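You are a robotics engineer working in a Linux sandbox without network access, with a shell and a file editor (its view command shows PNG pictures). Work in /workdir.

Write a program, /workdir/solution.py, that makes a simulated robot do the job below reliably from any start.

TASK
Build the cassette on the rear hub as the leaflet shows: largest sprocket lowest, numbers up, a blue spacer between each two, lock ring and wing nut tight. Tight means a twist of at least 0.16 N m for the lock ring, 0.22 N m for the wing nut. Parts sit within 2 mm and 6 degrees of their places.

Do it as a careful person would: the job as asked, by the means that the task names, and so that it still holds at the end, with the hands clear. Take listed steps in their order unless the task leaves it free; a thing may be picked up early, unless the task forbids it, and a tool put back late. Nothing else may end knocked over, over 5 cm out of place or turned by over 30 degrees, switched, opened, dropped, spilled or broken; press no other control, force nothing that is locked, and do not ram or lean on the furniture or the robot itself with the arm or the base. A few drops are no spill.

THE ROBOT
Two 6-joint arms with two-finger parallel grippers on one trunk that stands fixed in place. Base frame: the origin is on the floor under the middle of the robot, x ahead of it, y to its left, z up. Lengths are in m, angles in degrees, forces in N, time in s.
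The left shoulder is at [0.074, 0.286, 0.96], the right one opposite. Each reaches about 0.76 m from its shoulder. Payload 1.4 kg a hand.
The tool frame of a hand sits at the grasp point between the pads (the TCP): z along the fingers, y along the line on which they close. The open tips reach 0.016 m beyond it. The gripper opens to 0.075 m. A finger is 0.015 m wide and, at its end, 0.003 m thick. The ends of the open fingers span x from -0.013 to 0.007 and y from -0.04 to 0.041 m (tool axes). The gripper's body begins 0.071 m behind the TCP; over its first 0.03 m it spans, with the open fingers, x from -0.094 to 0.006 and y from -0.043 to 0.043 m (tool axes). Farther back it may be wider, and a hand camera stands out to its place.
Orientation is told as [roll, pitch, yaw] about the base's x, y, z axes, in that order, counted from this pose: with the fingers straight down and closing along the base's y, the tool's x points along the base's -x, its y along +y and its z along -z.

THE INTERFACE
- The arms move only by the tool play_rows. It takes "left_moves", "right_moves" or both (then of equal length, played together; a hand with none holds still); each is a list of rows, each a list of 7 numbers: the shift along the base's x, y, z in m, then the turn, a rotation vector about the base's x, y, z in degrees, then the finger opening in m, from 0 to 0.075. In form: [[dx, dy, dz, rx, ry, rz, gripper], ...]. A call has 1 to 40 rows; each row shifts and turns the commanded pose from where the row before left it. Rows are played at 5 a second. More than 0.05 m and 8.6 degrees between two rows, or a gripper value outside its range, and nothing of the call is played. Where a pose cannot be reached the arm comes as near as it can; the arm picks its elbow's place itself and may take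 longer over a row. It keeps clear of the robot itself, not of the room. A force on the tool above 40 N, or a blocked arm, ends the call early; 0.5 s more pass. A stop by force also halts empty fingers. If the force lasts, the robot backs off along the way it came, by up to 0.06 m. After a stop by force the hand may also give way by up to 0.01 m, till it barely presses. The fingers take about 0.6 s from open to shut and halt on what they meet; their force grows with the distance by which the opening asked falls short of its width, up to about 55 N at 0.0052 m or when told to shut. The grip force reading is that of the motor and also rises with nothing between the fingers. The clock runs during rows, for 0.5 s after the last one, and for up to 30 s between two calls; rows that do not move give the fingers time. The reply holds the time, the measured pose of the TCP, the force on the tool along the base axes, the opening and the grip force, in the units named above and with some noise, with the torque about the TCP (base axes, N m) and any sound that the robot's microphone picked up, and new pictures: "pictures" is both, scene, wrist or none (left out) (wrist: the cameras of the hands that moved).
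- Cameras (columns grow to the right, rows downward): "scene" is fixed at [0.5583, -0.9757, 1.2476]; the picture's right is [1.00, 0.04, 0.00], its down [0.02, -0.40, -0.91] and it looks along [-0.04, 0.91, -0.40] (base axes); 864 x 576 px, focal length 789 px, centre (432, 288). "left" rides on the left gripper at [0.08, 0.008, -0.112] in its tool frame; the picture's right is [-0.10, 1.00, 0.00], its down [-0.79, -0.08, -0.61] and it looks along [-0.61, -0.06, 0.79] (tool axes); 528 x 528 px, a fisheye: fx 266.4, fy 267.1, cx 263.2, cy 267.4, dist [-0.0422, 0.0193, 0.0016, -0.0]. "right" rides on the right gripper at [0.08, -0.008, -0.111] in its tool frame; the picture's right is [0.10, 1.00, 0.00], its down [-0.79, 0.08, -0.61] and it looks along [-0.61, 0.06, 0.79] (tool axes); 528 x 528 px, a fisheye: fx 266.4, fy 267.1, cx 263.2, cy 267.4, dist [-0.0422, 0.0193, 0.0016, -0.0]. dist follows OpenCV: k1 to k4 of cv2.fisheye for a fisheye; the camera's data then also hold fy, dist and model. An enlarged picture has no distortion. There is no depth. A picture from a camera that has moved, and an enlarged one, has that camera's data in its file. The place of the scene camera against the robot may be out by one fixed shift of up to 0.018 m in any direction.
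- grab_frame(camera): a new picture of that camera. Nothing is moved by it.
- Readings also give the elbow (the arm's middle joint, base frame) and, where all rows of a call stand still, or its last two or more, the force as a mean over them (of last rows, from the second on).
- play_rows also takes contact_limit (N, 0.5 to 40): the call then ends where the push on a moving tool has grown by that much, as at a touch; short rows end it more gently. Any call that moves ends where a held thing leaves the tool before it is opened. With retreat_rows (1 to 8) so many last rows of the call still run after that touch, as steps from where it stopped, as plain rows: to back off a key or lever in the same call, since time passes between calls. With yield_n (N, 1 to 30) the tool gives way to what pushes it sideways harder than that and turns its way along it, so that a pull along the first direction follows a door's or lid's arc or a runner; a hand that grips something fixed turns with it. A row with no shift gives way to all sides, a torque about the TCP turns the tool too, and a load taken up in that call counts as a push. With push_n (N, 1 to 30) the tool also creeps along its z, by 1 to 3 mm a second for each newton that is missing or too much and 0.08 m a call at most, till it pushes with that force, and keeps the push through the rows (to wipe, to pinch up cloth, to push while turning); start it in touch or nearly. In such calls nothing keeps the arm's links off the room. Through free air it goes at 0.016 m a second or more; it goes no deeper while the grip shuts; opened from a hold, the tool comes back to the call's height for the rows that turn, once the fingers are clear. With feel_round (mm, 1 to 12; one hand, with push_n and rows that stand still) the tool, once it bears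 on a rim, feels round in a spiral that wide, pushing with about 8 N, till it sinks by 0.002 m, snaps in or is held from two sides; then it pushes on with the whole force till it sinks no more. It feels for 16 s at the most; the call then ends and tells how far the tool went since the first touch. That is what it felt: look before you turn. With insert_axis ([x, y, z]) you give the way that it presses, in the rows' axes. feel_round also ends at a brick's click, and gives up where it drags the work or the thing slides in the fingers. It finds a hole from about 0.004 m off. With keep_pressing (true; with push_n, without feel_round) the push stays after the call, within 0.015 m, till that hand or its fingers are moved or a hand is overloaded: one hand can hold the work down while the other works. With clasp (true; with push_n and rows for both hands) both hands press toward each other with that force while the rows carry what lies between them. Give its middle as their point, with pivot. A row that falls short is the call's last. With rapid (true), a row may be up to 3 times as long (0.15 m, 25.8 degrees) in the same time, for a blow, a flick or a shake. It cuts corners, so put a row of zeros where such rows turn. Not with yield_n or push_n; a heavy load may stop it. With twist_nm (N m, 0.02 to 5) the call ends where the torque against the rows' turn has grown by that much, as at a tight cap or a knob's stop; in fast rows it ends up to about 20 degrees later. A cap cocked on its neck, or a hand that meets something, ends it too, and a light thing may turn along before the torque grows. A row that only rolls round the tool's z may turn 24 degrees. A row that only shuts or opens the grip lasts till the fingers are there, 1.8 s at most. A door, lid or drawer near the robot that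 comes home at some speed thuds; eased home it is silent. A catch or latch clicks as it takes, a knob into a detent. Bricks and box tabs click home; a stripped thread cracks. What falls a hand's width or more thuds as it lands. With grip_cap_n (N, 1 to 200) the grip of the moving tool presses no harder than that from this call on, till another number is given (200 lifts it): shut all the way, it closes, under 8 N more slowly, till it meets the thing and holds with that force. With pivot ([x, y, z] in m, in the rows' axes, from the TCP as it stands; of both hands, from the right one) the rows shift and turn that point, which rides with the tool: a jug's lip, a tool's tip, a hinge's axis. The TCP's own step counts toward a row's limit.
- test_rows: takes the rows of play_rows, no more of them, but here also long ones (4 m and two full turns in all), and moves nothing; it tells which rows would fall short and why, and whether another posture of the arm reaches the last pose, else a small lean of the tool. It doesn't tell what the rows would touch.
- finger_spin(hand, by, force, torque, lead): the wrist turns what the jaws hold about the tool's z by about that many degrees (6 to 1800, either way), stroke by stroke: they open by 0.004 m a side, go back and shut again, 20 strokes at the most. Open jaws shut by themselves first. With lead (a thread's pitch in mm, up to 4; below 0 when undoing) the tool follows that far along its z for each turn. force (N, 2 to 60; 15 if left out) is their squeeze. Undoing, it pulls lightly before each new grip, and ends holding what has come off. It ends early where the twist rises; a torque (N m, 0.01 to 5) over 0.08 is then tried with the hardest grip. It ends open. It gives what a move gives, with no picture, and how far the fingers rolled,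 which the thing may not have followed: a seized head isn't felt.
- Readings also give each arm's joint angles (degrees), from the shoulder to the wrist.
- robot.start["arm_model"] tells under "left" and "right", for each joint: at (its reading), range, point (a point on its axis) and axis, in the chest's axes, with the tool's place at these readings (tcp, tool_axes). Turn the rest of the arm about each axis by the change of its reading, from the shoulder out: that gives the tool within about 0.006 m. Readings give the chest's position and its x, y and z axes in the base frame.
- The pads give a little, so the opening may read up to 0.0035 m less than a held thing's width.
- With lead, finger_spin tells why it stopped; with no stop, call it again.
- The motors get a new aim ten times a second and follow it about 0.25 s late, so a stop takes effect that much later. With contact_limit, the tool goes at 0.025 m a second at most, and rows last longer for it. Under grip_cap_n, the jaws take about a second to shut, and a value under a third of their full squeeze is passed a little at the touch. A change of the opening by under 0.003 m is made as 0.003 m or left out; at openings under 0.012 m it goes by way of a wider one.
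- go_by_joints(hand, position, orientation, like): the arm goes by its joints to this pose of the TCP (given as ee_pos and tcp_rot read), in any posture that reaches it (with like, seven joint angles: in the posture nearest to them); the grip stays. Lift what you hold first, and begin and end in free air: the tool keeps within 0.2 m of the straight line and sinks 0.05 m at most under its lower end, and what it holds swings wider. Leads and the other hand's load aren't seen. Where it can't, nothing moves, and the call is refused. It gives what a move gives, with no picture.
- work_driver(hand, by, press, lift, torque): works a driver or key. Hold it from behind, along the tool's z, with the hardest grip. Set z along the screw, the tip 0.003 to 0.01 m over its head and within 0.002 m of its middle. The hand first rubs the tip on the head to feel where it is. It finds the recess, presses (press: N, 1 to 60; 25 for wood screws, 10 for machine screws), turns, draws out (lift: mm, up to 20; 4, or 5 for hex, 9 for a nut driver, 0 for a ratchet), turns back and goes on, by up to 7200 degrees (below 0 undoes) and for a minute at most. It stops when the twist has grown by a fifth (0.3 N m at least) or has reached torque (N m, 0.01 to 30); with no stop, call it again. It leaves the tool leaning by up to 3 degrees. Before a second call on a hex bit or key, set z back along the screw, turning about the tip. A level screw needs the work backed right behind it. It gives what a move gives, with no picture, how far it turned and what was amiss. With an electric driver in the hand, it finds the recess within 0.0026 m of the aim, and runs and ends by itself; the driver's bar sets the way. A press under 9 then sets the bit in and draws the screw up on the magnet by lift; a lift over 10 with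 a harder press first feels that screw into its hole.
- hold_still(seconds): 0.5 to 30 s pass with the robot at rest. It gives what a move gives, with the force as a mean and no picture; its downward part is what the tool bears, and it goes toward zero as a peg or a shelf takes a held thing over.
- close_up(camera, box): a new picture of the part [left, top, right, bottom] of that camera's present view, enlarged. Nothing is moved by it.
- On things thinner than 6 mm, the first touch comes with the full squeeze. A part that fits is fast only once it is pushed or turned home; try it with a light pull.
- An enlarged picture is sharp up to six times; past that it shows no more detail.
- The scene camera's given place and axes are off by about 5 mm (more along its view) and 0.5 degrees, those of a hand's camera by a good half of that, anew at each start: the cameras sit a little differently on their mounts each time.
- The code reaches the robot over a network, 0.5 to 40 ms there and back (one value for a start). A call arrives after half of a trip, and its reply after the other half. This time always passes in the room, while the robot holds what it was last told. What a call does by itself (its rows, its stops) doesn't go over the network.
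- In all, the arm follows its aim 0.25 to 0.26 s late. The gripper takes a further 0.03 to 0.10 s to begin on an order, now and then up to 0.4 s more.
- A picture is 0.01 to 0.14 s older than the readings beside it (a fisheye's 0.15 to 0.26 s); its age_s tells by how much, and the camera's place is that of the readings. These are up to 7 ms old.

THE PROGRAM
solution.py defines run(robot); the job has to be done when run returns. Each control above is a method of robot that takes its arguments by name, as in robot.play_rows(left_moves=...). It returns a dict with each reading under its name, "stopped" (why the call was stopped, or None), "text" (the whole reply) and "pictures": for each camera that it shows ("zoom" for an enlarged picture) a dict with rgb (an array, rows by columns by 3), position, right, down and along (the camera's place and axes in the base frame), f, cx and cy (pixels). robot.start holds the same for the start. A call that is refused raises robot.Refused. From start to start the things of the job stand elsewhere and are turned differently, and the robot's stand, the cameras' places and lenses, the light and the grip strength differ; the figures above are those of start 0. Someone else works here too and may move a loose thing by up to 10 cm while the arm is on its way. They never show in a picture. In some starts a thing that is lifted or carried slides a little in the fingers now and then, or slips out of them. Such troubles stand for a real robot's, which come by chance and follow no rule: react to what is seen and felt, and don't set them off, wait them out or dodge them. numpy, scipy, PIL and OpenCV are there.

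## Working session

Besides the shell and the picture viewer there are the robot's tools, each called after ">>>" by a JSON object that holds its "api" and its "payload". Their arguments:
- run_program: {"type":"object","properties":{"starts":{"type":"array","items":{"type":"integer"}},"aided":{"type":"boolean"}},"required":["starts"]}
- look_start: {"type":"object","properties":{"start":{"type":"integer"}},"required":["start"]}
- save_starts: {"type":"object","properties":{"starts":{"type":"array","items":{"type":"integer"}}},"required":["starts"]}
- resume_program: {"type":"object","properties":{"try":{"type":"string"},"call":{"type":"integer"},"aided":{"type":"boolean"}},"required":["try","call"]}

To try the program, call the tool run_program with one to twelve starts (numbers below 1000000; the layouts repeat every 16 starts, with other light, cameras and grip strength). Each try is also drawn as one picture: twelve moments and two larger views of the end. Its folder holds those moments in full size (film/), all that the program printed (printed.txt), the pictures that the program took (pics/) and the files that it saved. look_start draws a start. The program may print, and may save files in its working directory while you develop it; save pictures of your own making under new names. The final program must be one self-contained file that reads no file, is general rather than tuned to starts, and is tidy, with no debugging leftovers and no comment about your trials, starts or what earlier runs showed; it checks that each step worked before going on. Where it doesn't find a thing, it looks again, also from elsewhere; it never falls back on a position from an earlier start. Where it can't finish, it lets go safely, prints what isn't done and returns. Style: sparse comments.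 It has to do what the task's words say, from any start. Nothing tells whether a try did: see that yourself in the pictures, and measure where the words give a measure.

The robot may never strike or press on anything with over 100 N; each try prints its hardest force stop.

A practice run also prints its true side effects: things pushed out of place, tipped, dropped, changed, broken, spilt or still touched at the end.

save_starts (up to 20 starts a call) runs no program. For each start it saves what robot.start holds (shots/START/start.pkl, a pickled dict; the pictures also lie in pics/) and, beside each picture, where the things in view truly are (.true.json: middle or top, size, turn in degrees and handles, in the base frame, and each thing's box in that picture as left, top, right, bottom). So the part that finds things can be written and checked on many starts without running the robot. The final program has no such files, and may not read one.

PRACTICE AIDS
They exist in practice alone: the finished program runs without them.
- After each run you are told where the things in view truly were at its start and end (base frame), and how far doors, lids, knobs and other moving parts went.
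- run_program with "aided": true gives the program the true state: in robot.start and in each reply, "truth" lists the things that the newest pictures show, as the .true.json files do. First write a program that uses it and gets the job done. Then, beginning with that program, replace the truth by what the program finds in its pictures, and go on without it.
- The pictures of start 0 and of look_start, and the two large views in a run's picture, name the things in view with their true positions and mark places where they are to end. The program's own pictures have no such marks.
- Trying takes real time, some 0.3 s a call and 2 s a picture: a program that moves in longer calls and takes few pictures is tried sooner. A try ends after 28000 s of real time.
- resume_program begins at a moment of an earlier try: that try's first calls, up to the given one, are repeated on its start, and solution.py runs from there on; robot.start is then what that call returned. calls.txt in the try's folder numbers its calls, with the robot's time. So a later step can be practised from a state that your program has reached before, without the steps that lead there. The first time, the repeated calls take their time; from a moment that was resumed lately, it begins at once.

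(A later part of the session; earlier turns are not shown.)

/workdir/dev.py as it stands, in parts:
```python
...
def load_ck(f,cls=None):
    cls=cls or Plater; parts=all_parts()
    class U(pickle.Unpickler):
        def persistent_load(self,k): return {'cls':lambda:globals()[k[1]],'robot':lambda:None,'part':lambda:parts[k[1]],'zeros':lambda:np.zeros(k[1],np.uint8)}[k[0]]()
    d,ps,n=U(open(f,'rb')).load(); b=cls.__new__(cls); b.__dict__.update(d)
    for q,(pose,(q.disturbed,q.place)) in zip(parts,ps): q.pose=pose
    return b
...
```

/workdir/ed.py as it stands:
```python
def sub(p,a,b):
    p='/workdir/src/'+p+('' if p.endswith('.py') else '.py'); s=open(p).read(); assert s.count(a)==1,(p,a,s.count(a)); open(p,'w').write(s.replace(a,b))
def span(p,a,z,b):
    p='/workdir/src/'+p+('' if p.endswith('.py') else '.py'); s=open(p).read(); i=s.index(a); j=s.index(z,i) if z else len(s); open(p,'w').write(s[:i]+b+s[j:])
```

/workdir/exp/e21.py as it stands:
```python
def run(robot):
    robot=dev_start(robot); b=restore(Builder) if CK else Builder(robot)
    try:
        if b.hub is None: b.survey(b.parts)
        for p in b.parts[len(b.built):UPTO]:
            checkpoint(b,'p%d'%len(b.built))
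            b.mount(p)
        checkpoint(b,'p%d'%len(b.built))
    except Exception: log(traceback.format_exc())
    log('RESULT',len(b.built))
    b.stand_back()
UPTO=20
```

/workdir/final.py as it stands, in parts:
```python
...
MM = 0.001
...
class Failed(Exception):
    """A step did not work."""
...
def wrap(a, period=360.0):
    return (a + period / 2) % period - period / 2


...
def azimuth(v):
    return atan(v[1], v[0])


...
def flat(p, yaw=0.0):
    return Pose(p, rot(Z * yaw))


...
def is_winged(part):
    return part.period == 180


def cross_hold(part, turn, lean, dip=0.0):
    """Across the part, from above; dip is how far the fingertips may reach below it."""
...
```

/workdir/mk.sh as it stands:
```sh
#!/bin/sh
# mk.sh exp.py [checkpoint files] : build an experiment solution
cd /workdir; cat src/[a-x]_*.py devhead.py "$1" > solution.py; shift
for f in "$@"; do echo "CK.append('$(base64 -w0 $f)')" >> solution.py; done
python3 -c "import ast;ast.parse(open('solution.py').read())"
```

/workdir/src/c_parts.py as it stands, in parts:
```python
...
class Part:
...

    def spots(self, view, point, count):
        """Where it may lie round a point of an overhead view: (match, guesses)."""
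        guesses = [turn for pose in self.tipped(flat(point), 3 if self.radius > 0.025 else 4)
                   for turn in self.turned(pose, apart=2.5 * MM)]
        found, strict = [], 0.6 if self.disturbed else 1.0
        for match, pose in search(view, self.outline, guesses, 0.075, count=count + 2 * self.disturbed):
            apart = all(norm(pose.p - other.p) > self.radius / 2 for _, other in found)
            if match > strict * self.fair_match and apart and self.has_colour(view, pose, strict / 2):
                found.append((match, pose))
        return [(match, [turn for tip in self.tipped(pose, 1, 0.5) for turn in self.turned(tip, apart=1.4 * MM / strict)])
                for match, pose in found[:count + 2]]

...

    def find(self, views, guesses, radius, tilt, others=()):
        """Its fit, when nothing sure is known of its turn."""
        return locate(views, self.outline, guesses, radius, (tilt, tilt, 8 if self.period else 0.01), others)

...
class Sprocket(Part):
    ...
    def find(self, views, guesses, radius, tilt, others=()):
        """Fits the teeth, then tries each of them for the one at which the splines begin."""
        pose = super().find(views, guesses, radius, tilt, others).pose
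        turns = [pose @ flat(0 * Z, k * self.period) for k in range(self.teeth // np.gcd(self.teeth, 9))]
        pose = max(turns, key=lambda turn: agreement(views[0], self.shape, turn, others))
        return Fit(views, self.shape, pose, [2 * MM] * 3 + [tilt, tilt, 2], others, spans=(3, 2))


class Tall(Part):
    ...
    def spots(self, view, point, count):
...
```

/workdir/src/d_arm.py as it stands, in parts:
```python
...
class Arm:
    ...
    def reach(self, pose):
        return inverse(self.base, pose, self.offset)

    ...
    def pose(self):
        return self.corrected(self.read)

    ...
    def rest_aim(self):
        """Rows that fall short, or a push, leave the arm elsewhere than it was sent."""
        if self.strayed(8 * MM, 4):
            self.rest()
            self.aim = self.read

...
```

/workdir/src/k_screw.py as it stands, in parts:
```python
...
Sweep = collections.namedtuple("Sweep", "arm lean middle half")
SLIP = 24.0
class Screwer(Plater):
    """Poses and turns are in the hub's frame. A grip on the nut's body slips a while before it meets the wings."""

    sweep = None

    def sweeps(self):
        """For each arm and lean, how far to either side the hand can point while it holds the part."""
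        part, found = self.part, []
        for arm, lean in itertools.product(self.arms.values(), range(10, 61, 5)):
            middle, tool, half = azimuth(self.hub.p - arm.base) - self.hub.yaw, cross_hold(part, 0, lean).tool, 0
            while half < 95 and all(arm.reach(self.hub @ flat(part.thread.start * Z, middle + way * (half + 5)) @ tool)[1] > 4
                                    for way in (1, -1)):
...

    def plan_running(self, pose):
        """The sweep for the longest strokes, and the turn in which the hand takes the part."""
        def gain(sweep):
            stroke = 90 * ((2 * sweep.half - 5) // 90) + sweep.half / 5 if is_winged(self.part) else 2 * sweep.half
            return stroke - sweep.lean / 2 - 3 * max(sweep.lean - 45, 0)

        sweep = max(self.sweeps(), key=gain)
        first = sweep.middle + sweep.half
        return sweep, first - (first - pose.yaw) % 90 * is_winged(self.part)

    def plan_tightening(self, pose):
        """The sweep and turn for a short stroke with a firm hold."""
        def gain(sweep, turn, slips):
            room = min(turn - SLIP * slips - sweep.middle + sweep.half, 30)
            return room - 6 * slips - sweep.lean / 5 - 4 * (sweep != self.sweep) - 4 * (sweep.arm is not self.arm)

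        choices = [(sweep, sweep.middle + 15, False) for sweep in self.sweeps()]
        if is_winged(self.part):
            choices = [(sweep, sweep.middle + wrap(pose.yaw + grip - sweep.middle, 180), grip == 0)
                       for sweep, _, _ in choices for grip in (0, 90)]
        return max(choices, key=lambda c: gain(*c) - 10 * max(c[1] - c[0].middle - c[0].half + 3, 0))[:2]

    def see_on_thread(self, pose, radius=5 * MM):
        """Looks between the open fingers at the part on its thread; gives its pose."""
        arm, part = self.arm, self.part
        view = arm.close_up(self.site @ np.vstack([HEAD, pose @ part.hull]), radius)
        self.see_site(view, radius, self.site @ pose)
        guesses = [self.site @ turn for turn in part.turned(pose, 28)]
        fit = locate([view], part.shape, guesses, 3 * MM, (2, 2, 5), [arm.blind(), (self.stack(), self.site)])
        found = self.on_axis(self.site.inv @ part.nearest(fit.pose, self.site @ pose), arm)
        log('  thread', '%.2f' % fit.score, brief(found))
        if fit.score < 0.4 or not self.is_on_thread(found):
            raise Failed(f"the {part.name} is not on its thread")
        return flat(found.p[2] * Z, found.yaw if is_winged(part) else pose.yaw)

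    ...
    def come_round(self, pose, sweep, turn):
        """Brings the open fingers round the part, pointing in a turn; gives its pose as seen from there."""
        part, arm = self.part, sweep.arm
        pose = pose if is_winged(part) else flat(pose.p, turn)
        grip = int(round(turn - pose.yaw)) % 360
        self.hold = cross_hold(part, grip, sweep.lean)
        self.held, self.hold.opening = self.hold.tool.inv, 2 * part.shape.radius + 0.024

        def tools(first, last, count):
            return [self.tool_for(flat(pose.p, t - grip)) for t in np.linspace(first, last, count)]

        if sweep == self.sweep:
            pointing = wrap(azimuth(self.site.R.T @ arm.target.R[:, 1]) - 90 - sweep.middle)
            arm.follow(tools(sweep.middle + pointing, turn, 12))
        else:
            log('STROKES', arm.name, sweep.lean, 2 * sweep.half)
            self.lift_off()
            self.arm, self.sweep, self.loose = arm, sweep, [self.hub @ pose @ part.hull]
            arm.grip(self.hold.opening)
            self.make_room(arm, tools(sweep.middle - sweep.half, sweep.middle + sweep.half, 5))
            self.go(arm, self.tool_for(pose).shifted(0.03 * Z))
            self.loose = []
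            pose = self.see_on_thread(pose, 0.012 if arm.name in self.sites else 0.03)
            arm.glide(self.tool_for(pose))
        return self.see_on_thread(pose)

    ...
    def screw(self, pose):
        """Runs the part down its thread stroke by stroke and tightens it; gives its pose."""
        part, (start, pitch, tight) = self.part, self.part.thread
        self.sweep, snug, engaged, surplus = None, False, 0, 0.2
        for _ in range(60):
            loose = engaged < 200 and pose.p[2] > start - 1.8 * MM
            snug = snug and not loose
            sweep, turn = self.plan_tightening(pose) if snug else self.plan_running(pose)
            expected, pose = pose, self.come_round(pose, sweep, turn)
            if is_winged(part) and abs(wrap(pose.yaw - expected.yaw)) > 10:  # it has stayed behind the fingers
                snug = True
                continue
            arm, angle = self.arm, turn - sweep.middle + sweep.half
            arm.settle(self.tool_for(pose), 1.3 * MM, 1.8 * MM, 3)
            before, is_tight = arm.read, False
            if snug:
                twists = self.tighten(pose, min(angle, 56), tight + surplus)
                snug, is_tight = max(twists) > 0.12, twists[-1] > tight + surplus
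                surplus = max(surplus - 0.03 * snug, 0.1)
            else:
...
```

View /tmp/m.png

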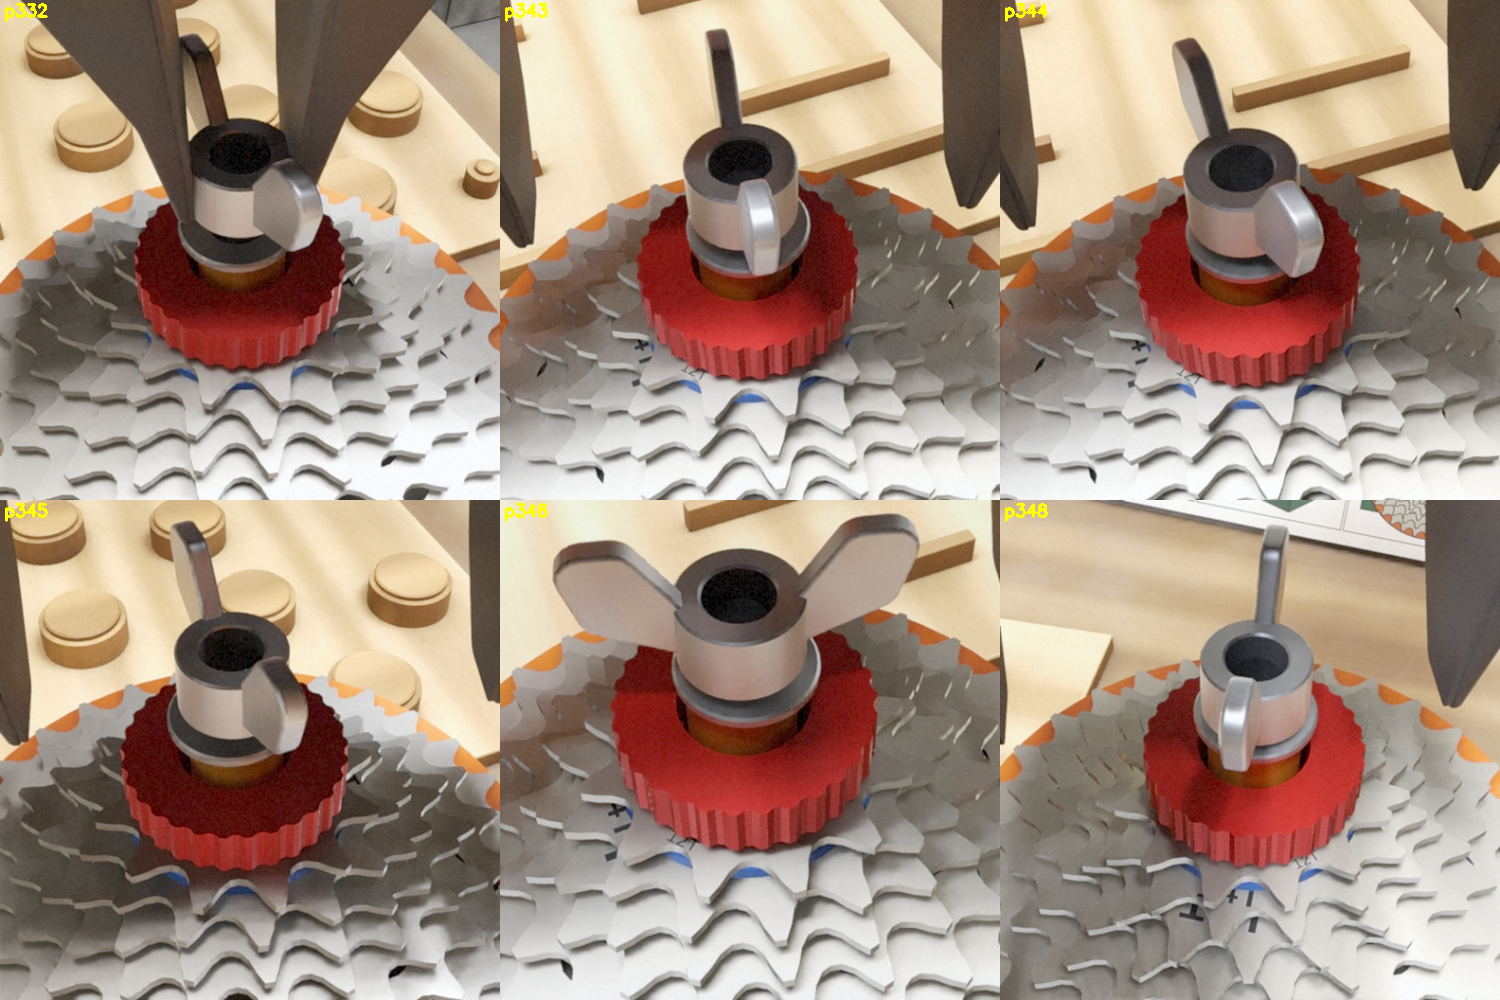

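```bash
cd /workdir && python3 - <<'E'
exec(open('/workdir/ed.py').read())
span('k_screw.py','    sweep = None','    def plan_running','''    sweep, sweeps = None, ()

    def find_sweeps(self):
        """For each arm and lean, how far to either side the hand can point while it holds the part."""
        part, sweeps = self.part, []
        for arm, lean in itertools.product(self.arms.values(), range(10, 61, 5)):
            site, tool, half = self.sites.get(arm.name, self.hub), cross_hold(part, 0, lean).tool, 0
            middle = azimuth(site.p - arm.base) - site.yaw
            while half < 95 and all(arm.reach(site @ flat(part.thread.start * Z, middle + way * (half + 5)) @ tool)[1] > 4.5
                                    for way in (1, -1)):
                half += 5
            sweeps += [Sweep(arm, lean, middle, half)] if half >= 20 else []
        if not sweeps:
            raise Failed(f"no arm can turn the {part.name}")
        return sweeps

''')
sub('k_screw.py','max(self.sweeps(), key=gain)','max(self.sweeps, key=gain)')
span('k_screw.py','    def plan_tightening','    def see_on_thread','''    def plan_tightening(self, pose):
        """The sweep and turn for a short stroke with a firm hold."""
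        def gain(choice):
            sweep, turn, slips = choice
            room, over = sweep.half + turn - SLIP * slips, turn + 3 - sweep.half
            change = (sweep != self.sweep) + (sweep.arm is not self.arm)
            return min(room, 30) - 10 * max(over, 0) - 6 * slips - sweep.lean / 5 - 4 * change

        if is_winged(self.part):
            choices = [(sweep, wrap(pose.yaw + grip - sweep.middle, 180), grip == 0) for sweep in self.sweeps for grip in (0, 90)]
        else:
            choices = [(sweep, 15, False) for sweep in self.sweeps]
        sweep, turn, _ = max(choices, key=gain)
        return sweep, sweep.middle + turn

''')
sub('k_screw.py','''        self.sweep, snug, engaged, surplus = None, False, 0, 0.2''','''        self.sweep, self.sweeps, snug, engaged, surplus = None, self.find_sweeps(), False, 0, 0.2''')
sub('k_screw.py','''                snug = True
                continue''','''                snug = pose.p[2] < part.seat + 2 * MM
                continue''')
sub('k_screw.py','''        if sweep == self.sweep:
''','''        if sweep == self.sweep:
            arm.rest_aim()
''')
sub('k_screw.py','for _ in range(60):','for _ in range(80):')
sub('c_parts.py','''    def spots(self, view, point, count):
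        tone =''','''    def spots(self, view, point, _):
        tone =''')
sub('c_parts.py','''    def find(self, views, guesses, radius, tilt, others=()):
        slack = (12, 12, 12 if self.period else 0.01)''','''    def find(self, views, guesses, radius, _, others=()):
        slack = (12, 12, 12 if self.period else 0.01)''')
E
./final.sh; timeout 550 python3 - 2 6 < dry.py; cat > /tmp/g.py <<'E'
from dev import *
for f in sorted(glob.glob('runs/049_*/ck_*_p19.pkl')+glob.glob('runs/050_*/ck_*_p19.pkl')):
    b=load_ck(f,Builder); o=[]
    for k in (16,19):
        b.part=b.parts[k]; b.sweeps=b.find_sweeps(); b.sweep,t=b.plan_running(flat(0*Z)); b.arm=b.sweep.arm
        o.append('%s %d %d'%(b.sweep.arm.name,b.sweep.lean,2*b.sweep.half))
    R=[]
    for yaw in range(0,180,3):
        s,t=b.plan_tightening(flat(0*Z,yaw)); R.append((t-s.middle+s.half-(24 if round(t-yaw)%180==0 else 0),t-s.middle-s.half))
    print(f[14:17],o,np.min(R,0)[0].round(),np.max(R,0)[1].round())
E
timeout 500 python3 - < /tmp/g.py
```

```text
lines 2180 longest 130 leftovers []
never used []
2 20 t 1200 calls 856  {} ['STROKES left 10 190', 'TROUBLE the lock ring does not go on']
6 20 t 1343 calls 999  {} ['STROKES left 25 60', 'STROKES left 35 100', 'STROKES left 45 130', 'TROUBLE the lock ring does not go on']
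464 ['left 45 100', 'left 45 100'] 25.0 -3.0
466 ['left 10 190', 'left 10 190'] 25.0 -6.0
467 ['left 10 190', 'left 10 190'] 25.0 -6.0
469 ['left 10 190', 'left 10 190'] 26.0 -8.0
471 ['left 10 190', 'left 10 190'] 26.0 -5.0
472 ['left 10 190', 'left 10 190'] 25.0 -6.0
473 ['left 10 190', 'left 15 130'] 25.0 -3.0
475 ['left 10 180', 'left 15 130'] 27.0 -4.0
476 ['left 40 120', 'left 35 100'] 25.0 -3.0
478 ['left 45 130', 'left 35 100'] 24.0 -3.0
480 ['left 45 100', 'left 45 100'] 24.0 -4.0
482 ['left 10 190', 'left 10 190'] 26.0 -5.0
486 ['left 45 130', 'left 35 100'] 25.0 -3.0
489 ['left 10 190', 'left 15 130'] 28.0 -3.0
490 ['left 40 120', 'left 35 100'] 26.0 -4.0
493 ['left 35 150', 'left 25 120'] 25.0 -4.0
494 ['left 45 130', 'left 35 100'] 27.0 -3.0
```

```bash
cd /workdir && ./mk.sh exp/e21.py
```

```text
(no output)
```

>>> {"api": "run_program", "payload": {"starts": [496,497,500,501,502,503,504,505,506,508,509,511], "aided": true}}

```text
start 496: the program ran to its end; ended at 2630 s after 1907 calls; force stops 0; side effects: none; picture: runs/051_start496/film.png
truly, at the start (base frame, m): rear hub middle [0.544, 0.0, 0.829], turned -90.0 degrees; spoke guard middle [0.65, 0.346, 0.762], turned -88.0 degrees; thirty-two tooth sprocket middle [0.655, 0.186, 0.762], turned -88.0 degrees; spacer middle [0.535, -0.211, 0.764], turned -90.0 degrees; twenty-eight tooth sprocket middle [0.49, 0.346, 0.762], turned -88.0 degrees; spacer middle [0.535, -0.291, 0.764], turned -90.0 degrees; twenty-four tooth sprocket middle [0.489, 0.181, 0.762], turned -88.0 degrees; spacer middle [0.435, -0.126, 0.764], turned -90.0 degrees; twenty-one tooth sprocket middle [0.618, -0.137, 0.762], turned -90.0 degrees; spacer middle [0.46, -0.196, 0.764],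 turned -90.0 degrees; eighteen tooth sprocket middle [0.622, -0.367, 0.762], turned -90.0 degrees; spacer middle [0.468, -0.266, 0.764], turned -90.0 degrees; sixteen tooth sprocket middle [0.625, -0.255, 0.762], turned -90.0 degrees; spacer middle [0.455, -0.336, 0.764], turned -90.0 degrees; fourteen tooth sprocket middle [0.512, -0.127, 0.762], turned -90.0 degrees; spacer middle [0.388, -0.181, 0.764], turned -90.0 degrees
truly, at the end (base frame, m): rear hub middle [0.544, 0.0, 0.829], turned -90.0 degrees; spoke guard middle [0.544, -0.001, 0.853], turned -84.0 degrees; thirty-two tooth sprocket middle [0.544, 0.002, 0.855], turned -90.0 degrees; spacer middle [0.545, -0.001, 0.872], turned -71.0 degrees; twenty-eight tooth sprocket middle [0.544, 0.001, 0.86], turned -90.0 degrees; spacer middle [0.545, -0.001, 0.881], turned -63.0 degrees; twenty-four tooth sprocket middle [0.544, 0.001, 0.864], turned -51.0 degrees; spacer middle [0.545, -0.001, 0.862], turned -71.0 degrees; twenty-one tooth sprocket middle [0.543, 0.0, 0.869], turned -10.0 degrees; spacer middle [0.545, -0.001, 0.867], turned -70.0 degrees; eighteen tooth sprocket middle [0.543, -0.001, 0.874], turned 29.0 degrees; spacer middle [0.545, -0.001, 0.876], turned -61.0 degrees; sixteen tooth sprocket middle [0.544, 0.0, 0.878], turned -52.0 degrees; spacer middle [0.545, -0.001, 0.885], turned -61.0 degrees; fourteen tooth sprocket middle [0.544, 0.0, 0.883], turned -91.0 degrees; spacer middle [0.544, -0.001, 0.857], turned -81.0 degrees

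start 497: the program ran to its end; ended at 2454 s after 1816 calls; force stops 0; side effects: none; picture: runs/051_start497/film.png
truly, at the start (base frame, m): rear hub middle [0.54, 0.05, 0.829], turned -90.0 degrees; spoke guard middle [0.581, 0.41, 0.762], turned -96.0 degrees; thirty-two tooth sprocket middle [0.564, 0.251, 0.762], turned -96.0 degrees; spacer middle [0.539, -0.162, 0.764], turned -89.0 degrees; twenty-eight tooth sprocket middle [0.423, 0.432, 0.762], turned -96.0 degrees; spacer middle [0.539, -0.242, 0.764], turned -89.0 degrees; twenty-four tooth sprocket middle [0.399, 0.269, 0.762], turned -96.0 degrees; spacer middle [0.438, -0.078, 0.764], turned -89.0 degrees; twenty-one tooth sprocket middle [0.621, -0.087, 0.762], turned -89.0 degrees; spacer middle [0.463, -0.147, 0.764], turned -89.0 degrees; eighteen tooth sprocket middle [0.627, -0.317, 0.762], turned -89.0 degrees; spacer middle [0.472, -0.217, 0.764], turned -89.0 degrees; sixteen tooth sprocket middle [0.629, -0.205, 0.762], turned -89.0 degrees; spacer middle [0.46, -0.288, 0.764], turned -89.0 degrees; fourteen tooth sprocket middle [0.515, -0.078, 0.762], turned -89.0 degrees; spacer middle [0.391, -0.133, 0.764], turned -89.0 degrees
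truly, at the end (base frame, m): rear hub middle [0.54, 0.05, 0.829], turned -90.0 degrees; spoke guard middle [0.54, 0.049, 0.853], turned -109.0 degrees; thirty-two tooth sprocket middle [0.54, 0.052, 0.855], turned -91.0 degrees; twenty-eight tooth sprocket middle [0.54, 0.051, 0.86], turned -91.0 degrees; spacer middle [0.54, 0.049, 0.881], turned -60.0 degrees; twenty-four tooth sprocket middle [0.54, 0.051, 0.864], turned -91.0 degrees; spacer middle [0.54, 0.049, 0.872], turned -82.0 degrees; twenty-one tooth sprocket middle [0.539, 0.05, 0.869], turned -10.0 degrees; spacer middle [0.54, 0.049, 0.867], turned -71.0 degrees; eighteen tooth sprocket middle [0.539, 0.05, 0.874], turned -10.0 degrees; spacer middle [0.54, 0.049, 0.862], turned -61.0 degrees; sixteen tooth sprocket middle [0.54, 0.051, 0.878], turned -90.0 degrees; spacer middle [0.54, 0.049, 0.885], turned -48.0 degrees; fourteen tooth sprocket middle [0.54, 0.051, 0.883], turned -89.0 degrees; spacer middle [0.54, 0.049, 0.857], turned -72.0 degrees; twelve tooth sprocket middle [0.54, 0.05, 0.888], turned -51.0 degrees

start 500: the program ran to its end; ended at 2123 s after 1603 calls; force stops 0; side effects: none; picture: runs/051_start500/film.png
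truly, at the start (base frame, m): rear hub middle [0.44, 0.15, 0.829], turned -90.0 degrees; spoke guard middle [0.491, 0.475, 0.762], turned -92.0 degrees; thirty-two tooth sprocket middle [0.487, 0.315, 0.762], turned -92.0 degrees; spacer middle [0.435, -0.061, 0.764], turned -90.0 degrees; twenty-eight tooth sprocket middle [0.332, 0.484, 0.762], turned -92.0 degrees; spacer middle [0.435, -0.141, 0.764], turned -90.0 degrees; twenty-four tooth sprocket middle [0.321, 0.319, 0.762], turned -92.0 degrees; spacer middle [0.335, 0.024, 0.764], turned -90.0 degrees; twenty-one tooth sprocket middle [0.518, 0.013, 0.762], turned -90.0 degrees; spacer middle [0.36, -0.046, 0.764], turned -90.0 degrees; eighteen tooth sprocket middle [0.522, -0.217, 0.762], turned -90.0 degrees; spacer middle [0.368, -0.116, 0.764], turned -90.0 degrees; sixteen tooth sprocket middle [0.525, -0.105, 0.762], turned -90.0 degrees; spacer middle [0.355, -0.186, 0.764], turned -90.0 degrees; fourteen tooth sprocket middle [0.412, 0.023, 0.762], turned -90.0 degrees; spacer middle [0.288, -0.031, 0.764], turned -90.0 degrees
truly, at the end (base frame, m): rear hub middle [0.44, 0.15, 0.829], turned -90.0 degrees; spoke guard middle [0.44, 0.15, 0.853], turned -109.0 degrees; thirty-two tooth sprocket middle [0.44, 0.152, 0.855], turned -89.0 degrees; spacer middle [0.44, 0.15, 0.885], turned -69.0 degrees; twenty-eight tooth sprocket middle [0.441, 0.152, 0.86], turned -130.0 degrees; spacer middle [0.44, 0.149, 0.881], turned -59.0 degrees; twenty-four tooth sprocket middle [0.439, 0.152, 0.864], turned -50.0 degrees; spacer middle [0.44, 0.149, 0.862], turned -60.0 degrees; twenty-one tooth sprocket middle [0.44, 0.151, 0.869], turned -91.0 degrees; spacer middle [0.44, 0.149, 0.867], turned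 -60.0 degrees; eighteen tooth sprocket middle [0.439, 0.15, 0.874], turned -11.0 degrees; spacer middle [0.44, 0.15, 0.876], turned -61.0 degrees; sixteen tooth sprocket middle [0.439, 0.151, 0.878], turned -50.0 degrees; spacer middle [0.441, 0.15, 0.872], turned -50.0 degrees; fourteen tooth sprocket middle [0.439, 0.151, 0.883], turned -50.0 degrees; spacer middle [0.44, 0.149, 0.857], turned -62.0 degrees

start 501: the program ran to its end; ended at 2187 s after 1653 calls; force stops 0; side effects: none; picture: runs/051_start501/film.png
truly, at the start (base frame, m): rear hub middle [0.438, 0.152, 0.829], turned -88.0 degrees; spoke guard middle [0.568, 0.498, 0.762], turned -90.0 degrees; thirty-two tooth sprocket middle [0.569, 0.338, 0.762], turned -90.0 degrees; spacer middle [0.435, -0.061, 0.764], turned -90.0 degrees; twenty-eight tooth sprocket middle [0.41, 0.503, 0.762], turned -90.0 degrees; spacer middle [0.435, -0.141, 0.764], turned -90.0 degrees; twenty-four tooth sprocket middle [0.403, 0.338, 0.762], turned -90.0 degrees; spacer middle [0.335, 0.024, 0.764], turned -90.0 degrees; twenty-one tooth sprocket middle [0.518, 0.013, 0.762], turned -90.0 degrees; spacer middle [0.36, -0.046, 0.764], turned -90.0 degrees; eighteen tooth sprocket middle [0.522, -0.217, 0.762], turned -90.0 degrees; spacer middle [0.368, -0.116, 0.764], turned -90.0 degrees; sixteen tooth sprocket middle [0.525, -0.105, 0.762], turned -90.0 degrees; spacer middle [0.355, -0.186, 0.764], turned -90.0 degrees; fourteen tooth sprocket middle [0.412, 0.023, 0.762], turned -90.0 degrees; spacer middle [0.288, -0.031, 0.764], turned -90.0 degrees
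truly, at the end (base frame, m): rear hub middle [0.439, 0.152, 0.829], turned -89.0 degrees; spoke guard middle [0.438, 0.152, 0.853], turned -108.0 degrees; thirty-two tooth sprocket middle [0.438, 0.154, 0.855], turned -88.0 degrees; spacer middle [0.439, 0.152, 0.876], turned -69.0 degrees; twenty-eight tooth sprocket middle [0.438, 0.154, 0.86], turned -88.0 degrees; spacer middle [0.439, 0.151, 0.862], turned -60.0 degrees; twenty-four tooth sprocket middle [0.438, 0.153, 0.864], turned -89.0 degrees; spacer middle [0.439, 0.151, 0.885], turned -68.0 degrees; twenty-one tooth sprocket middle [0.438, 0.154, 0.869], turned -89.0 degrees; spacer middle [0.439, 0.151, 0.872], turned -59.0 degrees; eighteen tooth sprocket middle [0.437, 0.152, 0.874], turned -9.0 degrees; spacer middle [0.439, 0.152, 0.857], turned -59.0 degrees; sixteen tooth sprocket middle [0.438, 0.153, 0.878], turned -49.0 degrees; spacer middle [0.439, 0.152, 0.867], turned -49.0 degrees; fourteen tooth sprocket middle [0.439, 0.153, 0.883], turned -88.0 degrees; spacer middle [0.439, 0.151, 0.881], turned -58.0 degrees

start 502: the program ran to its end; ended at 2486 s after 1874 calls; force stops 0; side effects: none; picture: runs/051_start502/film.png
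truly, at the start (base frame, m): rear hub middle [0.575, 0.15, 0.829], turned 164.0 degrees; spoke guard middle [0.583, 0.476, 0.762], turned -95.0 degrees; thirty-two tooth sprocket middle [0.57, 0.316, 0.762], turned -95.0 degrees; spacer middle [0.557, -0.064, 0.764], turned -90.0 degrees; twenty-eight tooth sprocket middle [0.425, 0.494, 0.762], turned -95.0 degrees; spacer middle [0.558, -0.144, 0.764], turned -90.0 degrees; twenty-four tooth sprocket middle [0.404, 0.33, 0.762], turned -95.0 degrees; spacer middle [0.457, 0.02, 0.764], turned -90.0 degrees; twenty-one tooth sprocket middle [0.64, 0.01, 0.762], turned -90.0 degrees; spacer middle [0.482, -0.05, 0.764], turned -90.0 degrees; eighteen tooth sprocket middle [0.645, -0.22, 0.762], turned -90.0 degrees; spacer middle [0.49, -0.12, 0.764], turned -90.0 degrees; sixteen tooth sprocket middle [0.647, -0.108, 0.762], turned -90.0 degrees; spacer middle [0.478, -0.19, 0.764], turned -90.0 degrees; fourteen tooth sprocket middle [0.534, 0.019, 0.762], turned -90.0 degrees; spacer middle [0.41, -0.035, 0.764], turned -90.0 degrees
truly, at the end (base frame, m): rear hub middle [0.574, 0.148, 0.829], turned 164.0 degrees; spoke guard middle [0.575, 0.148, 0.853], turned -108.0 degrees; thirty-two tooth sprocket middle [0.575, 0.15, 0.855], turned -116.0 degrees; twenty-eight tooth sprocket middle [0.575, 0.15, 0.86], turned -116.0 degrees; spacer middle [0.575, 0.148, 0.876], turned -67.0 degrees; twenty-four tooth sprocket middle [0.576, 0.149, 0.864], turned -155.0 degrees; spacer middle [0.575, 0.148, 0.862], turned -75.0 degrees; twenty-one tooth sprocket middle [0.575, 0.15, 0.869], turned -116.0 degrees; spacer middle [0.575, 0.148, 0.885], turned -68.0 degrees; eighteen tooth sprocket middle [0.574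, 0.149, 0.874], turned -76.0 degrees; spacer middle [0.575, 0.148, 0.867], turned -65.0 degrees; sixteen tooth sprocket middle [0.575, 0.149, 0.878], turned -115.0 degrees; spacer middle [0.575, 0.148, 0.872], turned -64.0 degrees; fourteen tooth sprocket middle [0.574, 0.149, 0.883], turned -75.0 degrees; spacer middle [0.575, 0.148, 0.857], turned -67.0 degrees; twelve tooth sprocket middle [0.574, 0.149, 0.888], turned -76.0 degrees

start 503: the program ran to its end; ended at 2003 s after 1538 calls; force stops 0; side effects: none; picture: runs/051_start503/film.png
truly, at the start (base frame, m): rear hub middle [0.39, 0.15, 0.829], turned -90.0 degrees; spoke guard middle [0.429, 0.489, 0.762], turned -99.0 degrees; thirty-two tooth sprocket middle [0.406, 0.331, 0.762], turned -99.0 degrees; spacer middle [0.424, -0.062, 0.764], turned -92.0 degrees; twenty-eight tooth sprocket middle [0.272, 0.517, 0.762], turned -99.0 degrees; spacer middle [0.421, -0.142, 0.764], turned -92.0 degrees; twenty-four tooth sprocket middle [0.241, 0.355, 0.762], turned -99.0 degrees; spacer middle [0.327, 0.026, 0.764], turned -92.0 degrees; twenty-one tooth sprocket middle [0.509, 0.009, 0.762], turned -92.0 degrees; spacer middle [0.349, -0.045, 0.764], turned -92.0 degrees; eighteen tooth sprocket middle [0.506, -0.221, 0.762], turned -92.0 degrees; spacer middle [0.355, -0.115, 0.764], turned -92.0 degrees; sixteen tooth sprocket middle [0.512, -0.109, 0.762], turned -92.0 degrees; spacer middle [0.34, -0.184, 0.764], turned -92.0 degrees; fourteen tooth sprocket middle [0.403, 0.022, 0.762], turned -92.0 degrees; spacer middle [0.278, -0.027, 0.764], turned -92.0 degrees
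truly, at the end (base frame, m): rear hub middle [0.39, 0.15, 0.829], turned -90.0 degrees; spoke guard middle [0.39, 0.15, 0.853], turned -111.0 degrees; thirty-two tooth sprocket middle [0.39, 0.152, 0.855], turned -91.0 degrees; spacer middle [0.391, 0.149, 0.881], turned -63.0 degrees; twenty-eight tooth sprocket middle [0.392, 0.15, 0.86], turned -168.0 degrees; spacer middle [0.39, 0.149, 0.876], turned -62.0 degrees; twenty-four tooth sprocket middle [0.389, 0.15, 0.864], turned -10.0 degrees; spacer middle [0.39, 0.149, 0.867], turned -63.0 degrees; twenty-one tooth sprocket middle [0.39, 0.151, 0.869], turned -90.0 degrees; spacer middle [0.391, 0.15, 0.885], turned -64.0 degrees; eighteen tooth sprocket middle [0.389, 0.15, 0.874], turned -10.0 degrees; spacer middle [0.39, 0.149, 0.862], turned -52.0 degrees; sixteen tooth sprocket middle [0.389, 0.151, 0.878], turned -49.0 degrees; spacer middle [0.391, 0.149, 0.872], turned -53.0 degrees; fourteen tooth sprocket middle [0.39, 0.151, 0.883], turned -90.0 degrees; spacer middle [0.39, 0.15, 0.857], turned -63.0 degrees

start 504: the program ran to its end; ended at 2149 s after 1610 calls; force stops 0; side effects: none; picture: runs/051_start504/film.png
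truly, at the start (base frame, m): rear hub middle [0.44, 0.15, 0.829], turned -90.0 degrees; spoke guard middle [0.501, 0.504, 0.762], turned -86.0 degrees; thirty-two tooth sprocket middle [0.514, 0.345, 0.762], turned -86.0 degrees; spacer middle [0.428, -0.067, 0.764], turned -89.0 degrees; twenty-eight tooth sprocket middle [0.342, 0.497, 0.762], turned -86.0 degrees; spacer middle [0.429, -0.147, 0.764], turned -89.0 degrees; twenty-four tooth sprocket middle [0.348, 0.332, 0.762], turned -86.0 degrees; spacer middle [0.327, 0.017, 0.764], turned -89.0 degrees; twenty-one tooth sprocket middle [0.51, 0.008, 0.762], turned -89.0 degrees; spacer middle [0.353, -0.053, 0.764], turned -89.0 degrees; eighteen tooth sprocket middle [0.516, -0.222, 0.762], turned -89.0 degrees; spacer middle [0.361, -0.122, 0.764], turned -89.0 degrees; sixteen tooth sprocket middle [0.518, -0.11, 0.762], turned -89.0 degrees; spacer middle [0.349, -0.193, 0.764], turned -89.0 degrees; fourteen tooth sprocket middle [0.404, 0.017, 0.762], turned -89.0 degrees; spacer middle [0.28, -0.038, 0.764], turned -89.0 degrees
truly, at the end (base frame, m): rear hub middle [0.44, 0.15, 0.829], turned -90.0 degrees; spoke guard middle [0.44, 0.15, 0.853], turned -102.0 degrees; thirty-two tooth sprocket middle [0.44, 0.152, 0.855], turned -90.0 degrees; spacer middle [0.44, 0.149, 0.885], turned -63.0 degrees; twenty-eight tooth sprocket middle [0.44, 0.151, 0.86], turned -90.0 degrees; spacer middle [0.44, 0.149, 0.876], turned -53.0 degrees; twenty-four tooth sprocket middle [0.44, 0.151, 0.864], turned -90.0 degrees; spacer middle [0.44, 0.149, 0.867], turned -58.0 degrees; twenty-one tooth sprocket middle [0.44, 0.151, 0.869], turned -90.0 degrees; spacer middle [0.44, 0.149, 0.881], turned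 -60.0 degrees; eighteen tooth sprocket middle [0.439, 0.15, 0.874], turned -10.0 degrees; spacer middle [0.44, 0.149, 0.862], turned -59.0 degrees; sixteen tooth sprocket middle [0.439, 0.15, 0.878], turned -51.0 degrees; spacer middle [0.44, 0.149, 0.872], turned -49.0 degrees; fourteen tooth sprocket middle [0.44, 0.151, 0.883], turned -92.0 degrees; spacer middle [0.44, 0.149, 0.857], turned -58.0 degrees

start 505: the program ran to its end; ended at 2374 s after 1815 calls; force stops 0; side effects: none; picture: runs/051_start505/film.png
truly, at the start (base frame, m): rear hub middle [0.49, 0.1, 0.829], turned -90.0 degrees; spoke guard middle [0.562, 0.437, 0.762], turned -96.0 degrees; thirty-two tooth sprocket middle [0.547, 0.278, 0.762], turned -96.0 degrees; spacer middle [0.499, -0.112, 0.764], turned -87.0 degrees; twenty-eight tooth sprocket middle [0.405, 0.458, 0.762], turned -96.0 degrees; spacer middle [0.503, -0.192, 0.764], turned -87.0 degrees; twenty-four tooth sprocket middle [0.381, 0.294, 0.762], turned -96.0 degrees; spacer middle [0.395, -0.032, 0.764], turned -87.0 degrees; twenty-one tooth sprocket middle [0.579, -0.034, 0.762], turned -87.0 degrees; spacer middle [0.423, -0.101, 0.764], turned -87.0 degrees; eighteen tooth sprocket middle [0.593, -0.264, 0.762], turned -87.0 degrees; spacer middle [0.435, -0.17, 0.764], turned -87.0 degrees; sixteen tooth sprocket middle [0.591, -0.152, 0.762], turned -87.0 degrees; spacer middle [0.425, -0.241, 0.764], turned -87.0 degrees; fourteen tooth sprocket middle [0.472, -0.03, 0.762], turned -87.0 degrees; spacer middle [0.351, -0.089, 0.764], turned -87.0 degrees
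truly, at the end (base frame, m): rear hub middle [0.49, 0.1, 0.829], turned -90.0 degrees; spoke guard middle [0.49, 0.1, 0.853], turned -119.0 degrees; thirty-two tooth sprocket middle [0.49, 0.102, 0.855], turned -89.0 degrees; twenty-eight tooth sprocket middle [0.49, 0.101, 0.86], turned -89.0 degrees; spacer middle [0.49, 0.099, 0.881], turned -115.0 degrees; twenty-four tooth sprocket middle [0.49, 0.101, 0.864], turned -90.0 degrees; spacer middle [0.491, 0.099, 0.867], turned -67.0 degrees; twenty-one tooth sprocket middle [0.489, 0.1, 0.869], turned -10.0 degrees; spacer middle [0.491, 0.099, 0.862], turned -57.0 degrees; eighteen tooth sprocket middle [0.489, 0.1, 0.874], turned -11.0 degrees; spacer middle [0.491, 0.099, 0.872], turned -55.0 degrees; sixteen tooth sprocket middle [0.489, 0.1, 0.878], turned -49.0 degrees; spacer middle [0.491, 0.099, 0.885], turned -54.0 degrees; fourteen tooth sprocket middle [0.49, 0.101, 0.883], turned -90.0 degrees; spacer middle [0.491, 0.099, 0.857], turned -56.0 degrees; twelve tooth sprocket middle [0.49, 0.1, 0.888], turned -50.0 degrees

start 506: the program ran to its end; ended at 2366 s after 1767 calls; force stops 0; side effects: none; picture: runs/051_start506/film.png
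truly, at the start (base frame, m): rear hub middle [0.54, 0.05, 0.829], turned -90.0 degrees; spoke guard middle [0.589, 0.382, 0.762], turned -88.0 degrees; thirty-two tooth sprocket middle [0.595, 0.222, 0.762], turned -88.0 degrees; spacer middle [0.522, -0.163, 0.764], turned -91.0 degrees; twenty-eight tooth sprocket middle [0.43, 0.382, 0.762], turned -88.0 degrees; spacer middle [0.52, -0.243, 0.764], turned -91.0 degrees; twenty-four tooth sprocket middle [0.429, 0.217, 0.762], turned -88.0 degrees; spacer middle [0.424, -0.076, 0.764], turned -91.0 degrees; twenty-one tooth sprocket middle [0.607, -0.091, 0.762], turned -91.0 degrees; spacer middle [0.447, -0.146, 0.764], turned -91.0 degrees; eighteen tooth sprocket middle [0.605, -0.321, 0.762], turned -91.0 degrees; spacer middle [0.454, -0.217, 0.764], turned -91.0 degrees; sixteen tooth sprocket middle [0.611, -0.21, 0.762], turned -91.0 degrees; spacer middle [0.439, -0.286, 0.764], turned -91.0 degrees; fourteen tooth sprocket middle [0.501, -0.079, 0.762], turned -91.0 degrees; spacer middle [0.376, -0.13, 0.764], turned -91.0 degrees
truly, at the end (base frame, m): rear hub middle [0.54, 0.05, 0.829], turned -90.0 degrees; spoke guard middle [0.54, 0.05, 0.853], turned -107.0 degrees; thirty-two tooth sprocket middle [0.539, 0.051, 0.855], turned -50.0 degrees; twenty-eight tooth sprocket middle [0.54, 0.051, 0.86], turned -90.0 degrees; spacer middle [0.54, 0.049, 0.885], turned -61.0 degrees; twenty-four tooth sprocket middle [0.539, 0.051, 0.864], turned -50.0 degrees; spacer middle [0.54, 0.049, 0.862], turned -72.0 degrees; twenty-one tooth sprocket middle [0.539, 0.05, 0.869], turned -10.0 degrees; spacer middle [0.54, 0.049, 0.867], turned -72.0 degrees; eighteen tooth sprocket middle [0.539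, 0.05, 0.874], turned -50.0 degrees; spacer middle [0.54, 0.049, 0.876], turned -62.0 degrees; sixteen tooth sprocket middle [0.54, 0.051, 0.878], turned -89.0 degrees; spacer middle [0.54, 0.049, 0.881], turned -51.0 degrees; fourteen tooth sprocket middle [0.54, 0.05, 0.883], turned -89.0 degrees; spacer middle [0.54, 0.049, 0.857], turned -72.0 degrees; twelve tooth sprocket middle [0.539, 0.05, 0.888], turned -49.0 degrees

start 508: the program ran to its end; ended at 2430 s after 1781 calls; force stops 0; side effects: none; picture: runs/051_start508/film.png
truly, at the start (base frame, m): rear hub middle [0.54, 0.05, 0.829], turned -90.0 degrees; spoke guard middle [0.565, 0.408, 0.762], turned -90.0 degrees; thirty-two tooth sprocket middle [0.567, 0.249, 0.762], turned -90.0 degrees; spacer middle [0.535, -0.161, 0.764], turned -90.0 degrees; twenty-eight tooth sprocket middle [0.406, 0.413, 0.762], turned -90.0 degrees; spacer middle [0.535, -0.241, 0.764], turned -90.0 degrees; twenty-four tooth sprocket middle [0.401, 0.248, 0.762], turned -90.0 degrees; spacer middle [0.435, -0.076, 0.764], turned -90.0 degrees; twenty-one tooth sprocket middle [0.618, -0.087, 0.762], turned -90.0 degrees; spacer middle [0.46, -0.146, 0.764], turned -90.0 degrees; eighteen tooth sprocket middle [0.622, -0.317, 0.762], turned -90.0 degrees; spacer middle [0.468, -0.216, 0.764], turned -90.0 degrees; sixteen tooth sprocket middle [0.625, -0.205, 0.762], turned -90.0 degrees; spacer middle [0.455, -0.286, 0.764], turned -90.0 degrees; fourteen tooth sprocket middle [0.512, -0.077, 0.762], turned -90.0 degrees; spacer middle [0.388, -0.131, 0.764], turned -90.0 degrees
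truly, at the end (base frame, m): rear hub middle [0.54, 0.05, 0.829], turned -90.0 degrees; spoke guard middle [0.54, 0.05, 0.853], turned -100.0 degrees; thirty-two tooth sprocket middle [0.54, 0.052, 0.855], turned -90.0 degrees; spacer middle [0.541, 0.049, 0.872], turned -71.0 degrees; twenty-eight tooth sprocket middle [0.54, 0.051, 0.86], turned -90.0 degrees; spacer middle [0.54, 0.049, 0.881], turned -61.0 degrees; twenty-four tooth sprocket middle [0.539, 0.05, 0.864], turned -51.0 degrees; spacer middle [0.541, 0.049, 0.862], turned -73.0 degrees; twenty-one tooth sprocket middle [0.539, 0.05, 0.869], turned -50.0 degrees; spacer middle [0.54, 0.049, 0.867], turned -72.0 degrees; eighteen tooth sprocket middle [0.539, 0.049, 0.874], turned -11.0 degrees; spacer middle [0.541, 0.049, 0.876], turned -61.0 degrees; sixteen tooth sprocket middle [0.54, 0.05, 0.878], turned -89.0 degrees; spacer middle [0.541, 0.049, 0.885], turned -49.0 degrees; fourteen tooth sprocket middle [0.54, 0.05, 0.883], turned -89.0 degrees; spacer middle [0.541, 0.049, 0.857], turned -70.0 degrees

start 509: the program ran to its end; ended at 2378 s after 1747 calls; force stops 0; side effects: none; picture: runs/051_start509/film.png
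truly, at the start (base frame, m): rear hub middle [0.49, 0.05, 0.829], turned -90.0 degrees; spoke guard middle [0.599, 0.39, 0.762], turned -84.0 degrees; thirty-two tooth sprocket middle [0.615, 0.231, 0.762], turned -84.0 degrees; spacer middle [0.496, -0.159, 0.764], turned -90.0 degrees; twenty-eight tooth sprocket middle [0.44, 0.379, 0.762], turned -84.0 degrees; spacer middle [0.496, -0.239, 0.764], turned -90.0 degrees; twenty-four tooth sprocket middle [0.45, 0.214, 0.762], turned -84.0 degrees; spacer middle [0.395, -0.074, 0.764], turned -90.0 degrees; twenty-one tooth sprocket middle [0.578, -0.085, 0.762], turned -90.0 degrees; spacer middle [0.42, -0.144, 0.764], turned -90.0 degrees; eighteen tooth sprocket middle [0.583, -0.315, 0.762], turned -90.0 degrees; spacer middle [0.429, -0.214, 0.764], turned -90.0 degrees; sixteen tooth sprocket middle [0.586, -0.203, 0.762], turned -90.0 degrees; spacer middle [0.416, -0.284, 0.764], turned -90.0 degrees; fourteen tooth sprocket middle [0.472, -0.076, 0.762], turned -90.0 degrees; spacer middle [0.348, -0.13, 0.764], turned -90.0 degrees
truly, at the end (base frame, m): rear hub middle [0.49, 0.05, 0.829], turned -90.0 degrees; spoke guard middle [0.49, 0.049, 0.853], turned -90.0 degrees; thirty-two tooth sprocket middle [0.49, 0.051, 0.855], turned -90.0 degrees; spacer middle [0.49, 0.049, 0.876], turned -69.0 degrees; twenty-eight tooth sprocket middle [0.49, 0.051, 0.86], turned -90.0 degrees; spacer middle [0.49, 0.049, 0.885], turned -60.0 degrees; twenty-four tooth sprocket middle [0.489, 0.051, 0.864], turned -51.0 degrees; spacer middle [0.49, 0.049, 0.862], turned -71.0 degrees; twenty-one tooth sprocket middle [0.489, 0.05, 0.869], turned -11.0 degrees; spacer middle [0.491, 0.049, 0.867], turned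 -71.0 degrees; eighteen tooth sprocket middle [0.489, 0.05, 0.874], turned -11.0 degrees; spacer middle [0.49, 0.049, 0.872], turned -60.0 degrees; sixteen tooth sprocket middle [0.49, 0.051, 0.878], turned -90.0 degrees; spacer middle [0.491, 0.049, 0.881], turned -50.0 degrees; fourteen tooth sprocket middle [0.49, 0.051, 0.883], turned -90.0 degrees; spacer middle [0.49, 0.049, 0.857], turned -73.0 degrees

start 511: the program ran to its end; ended at 2096 s after 1577 calls; force stops 0; side effects: none; picture: runs/051_start511/film.png
truly, at the start (base frame, m): rear hub middle [0.49, 0.2, 0.829], turned -90.0 degrees; spoke guard middle [0.517, 0.523, 0.762], turned -92.0 degrees; thirty-two tooth sprocket middle [0.513, 0.363, 0.762], turned -92.0 degrees; spacer middle [0.485, -0.011, 0.764], turned -90.0 degrees; twenty-eight tooth sprocket middle [0.359, 0.533, 0.762], turned -92.0 degrees; spacer middle [0.485, -0.091, 0.764], turned -90.0 degrees; twenty-four tooth sprocket middle [0.347, 0.368, 0.762], turned -92.0 degrees; spacer middle [0.385, 0.074, 0.764], turned -90.0 degrees; twenty-one tooth sprocket middle [0.568, 0.063, 0.762], turned -90.0 degrees; spacer middle [0.41, 0.004, 0.764], turned -90.0 degrees; eighteen tooth sprocket middle [0.572, -0.167, 0.762], turned -90.0 degrees; spacer middle [0.418, -0.066, 0.764], turned -90.0 degrees; sixteen tooth sprocket middle [0.575, -0.055, 0.762], turned -90.0 degrees; spacer middle [0.405, -0.136, 0.764], turned -90.0 degrees; fourteen tooth sprocket middle [0.462, 0.073, 0.762], turned -90.0 degrees; spacer middle [0.338, 0.019, 0.764], turned -90.0 degrees
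truly, at the end (base frame, m): rear hub middle [0.49, 0.197, 0.829], turned -91.0 degrees; spoke guard middle [0.491, 0.198, 0.853], turned -111.0 degrees; thirty-two tooth sprocket middle [0.493, 0.198, 0.855], turned -171.0 degrees; spacer middle [0.491, 0.197, 0.885], turned -61.0 degrees; twenty-eight tooth sprocket middle [0.492, 0.198, 0.86], turned -171.0 degrees; spacer middle [0.491, 0.197, 0.881], turned -61.0 degrees; twenty-four tooth sprocket middle [0.491, 0.199, 0.864], turned -131.0 degrees; spacer middle [0.491, 0.197, 0.857], turned -72.0 degrees; twenty-one tooth sprocket middle [0.491, 0.199, 0.869], turned -132.0 degrees; spacer middle [0.491, 0.197, 0.862], turned -62.0 degrees; eighteen tooth sprocket middle [0.489, 0.199, 0.874], turned -51.0 degrees; spacer middle [0.49, 0.197, 0.867], turned -53.0 degrees; sixteen tooth sprocket middle [0.49, 0.198, 0.878], turned -91.0 degrees; spacer middle [0.491, 0.197, 0.876], turned -51.0 degrees; fourteen tooth sprocket middle [0.49, 0.198, 0.883], turned -90.0 degrees; spacer middle [0.491, 0.197, 0.872], turned -63.0 degrees
```

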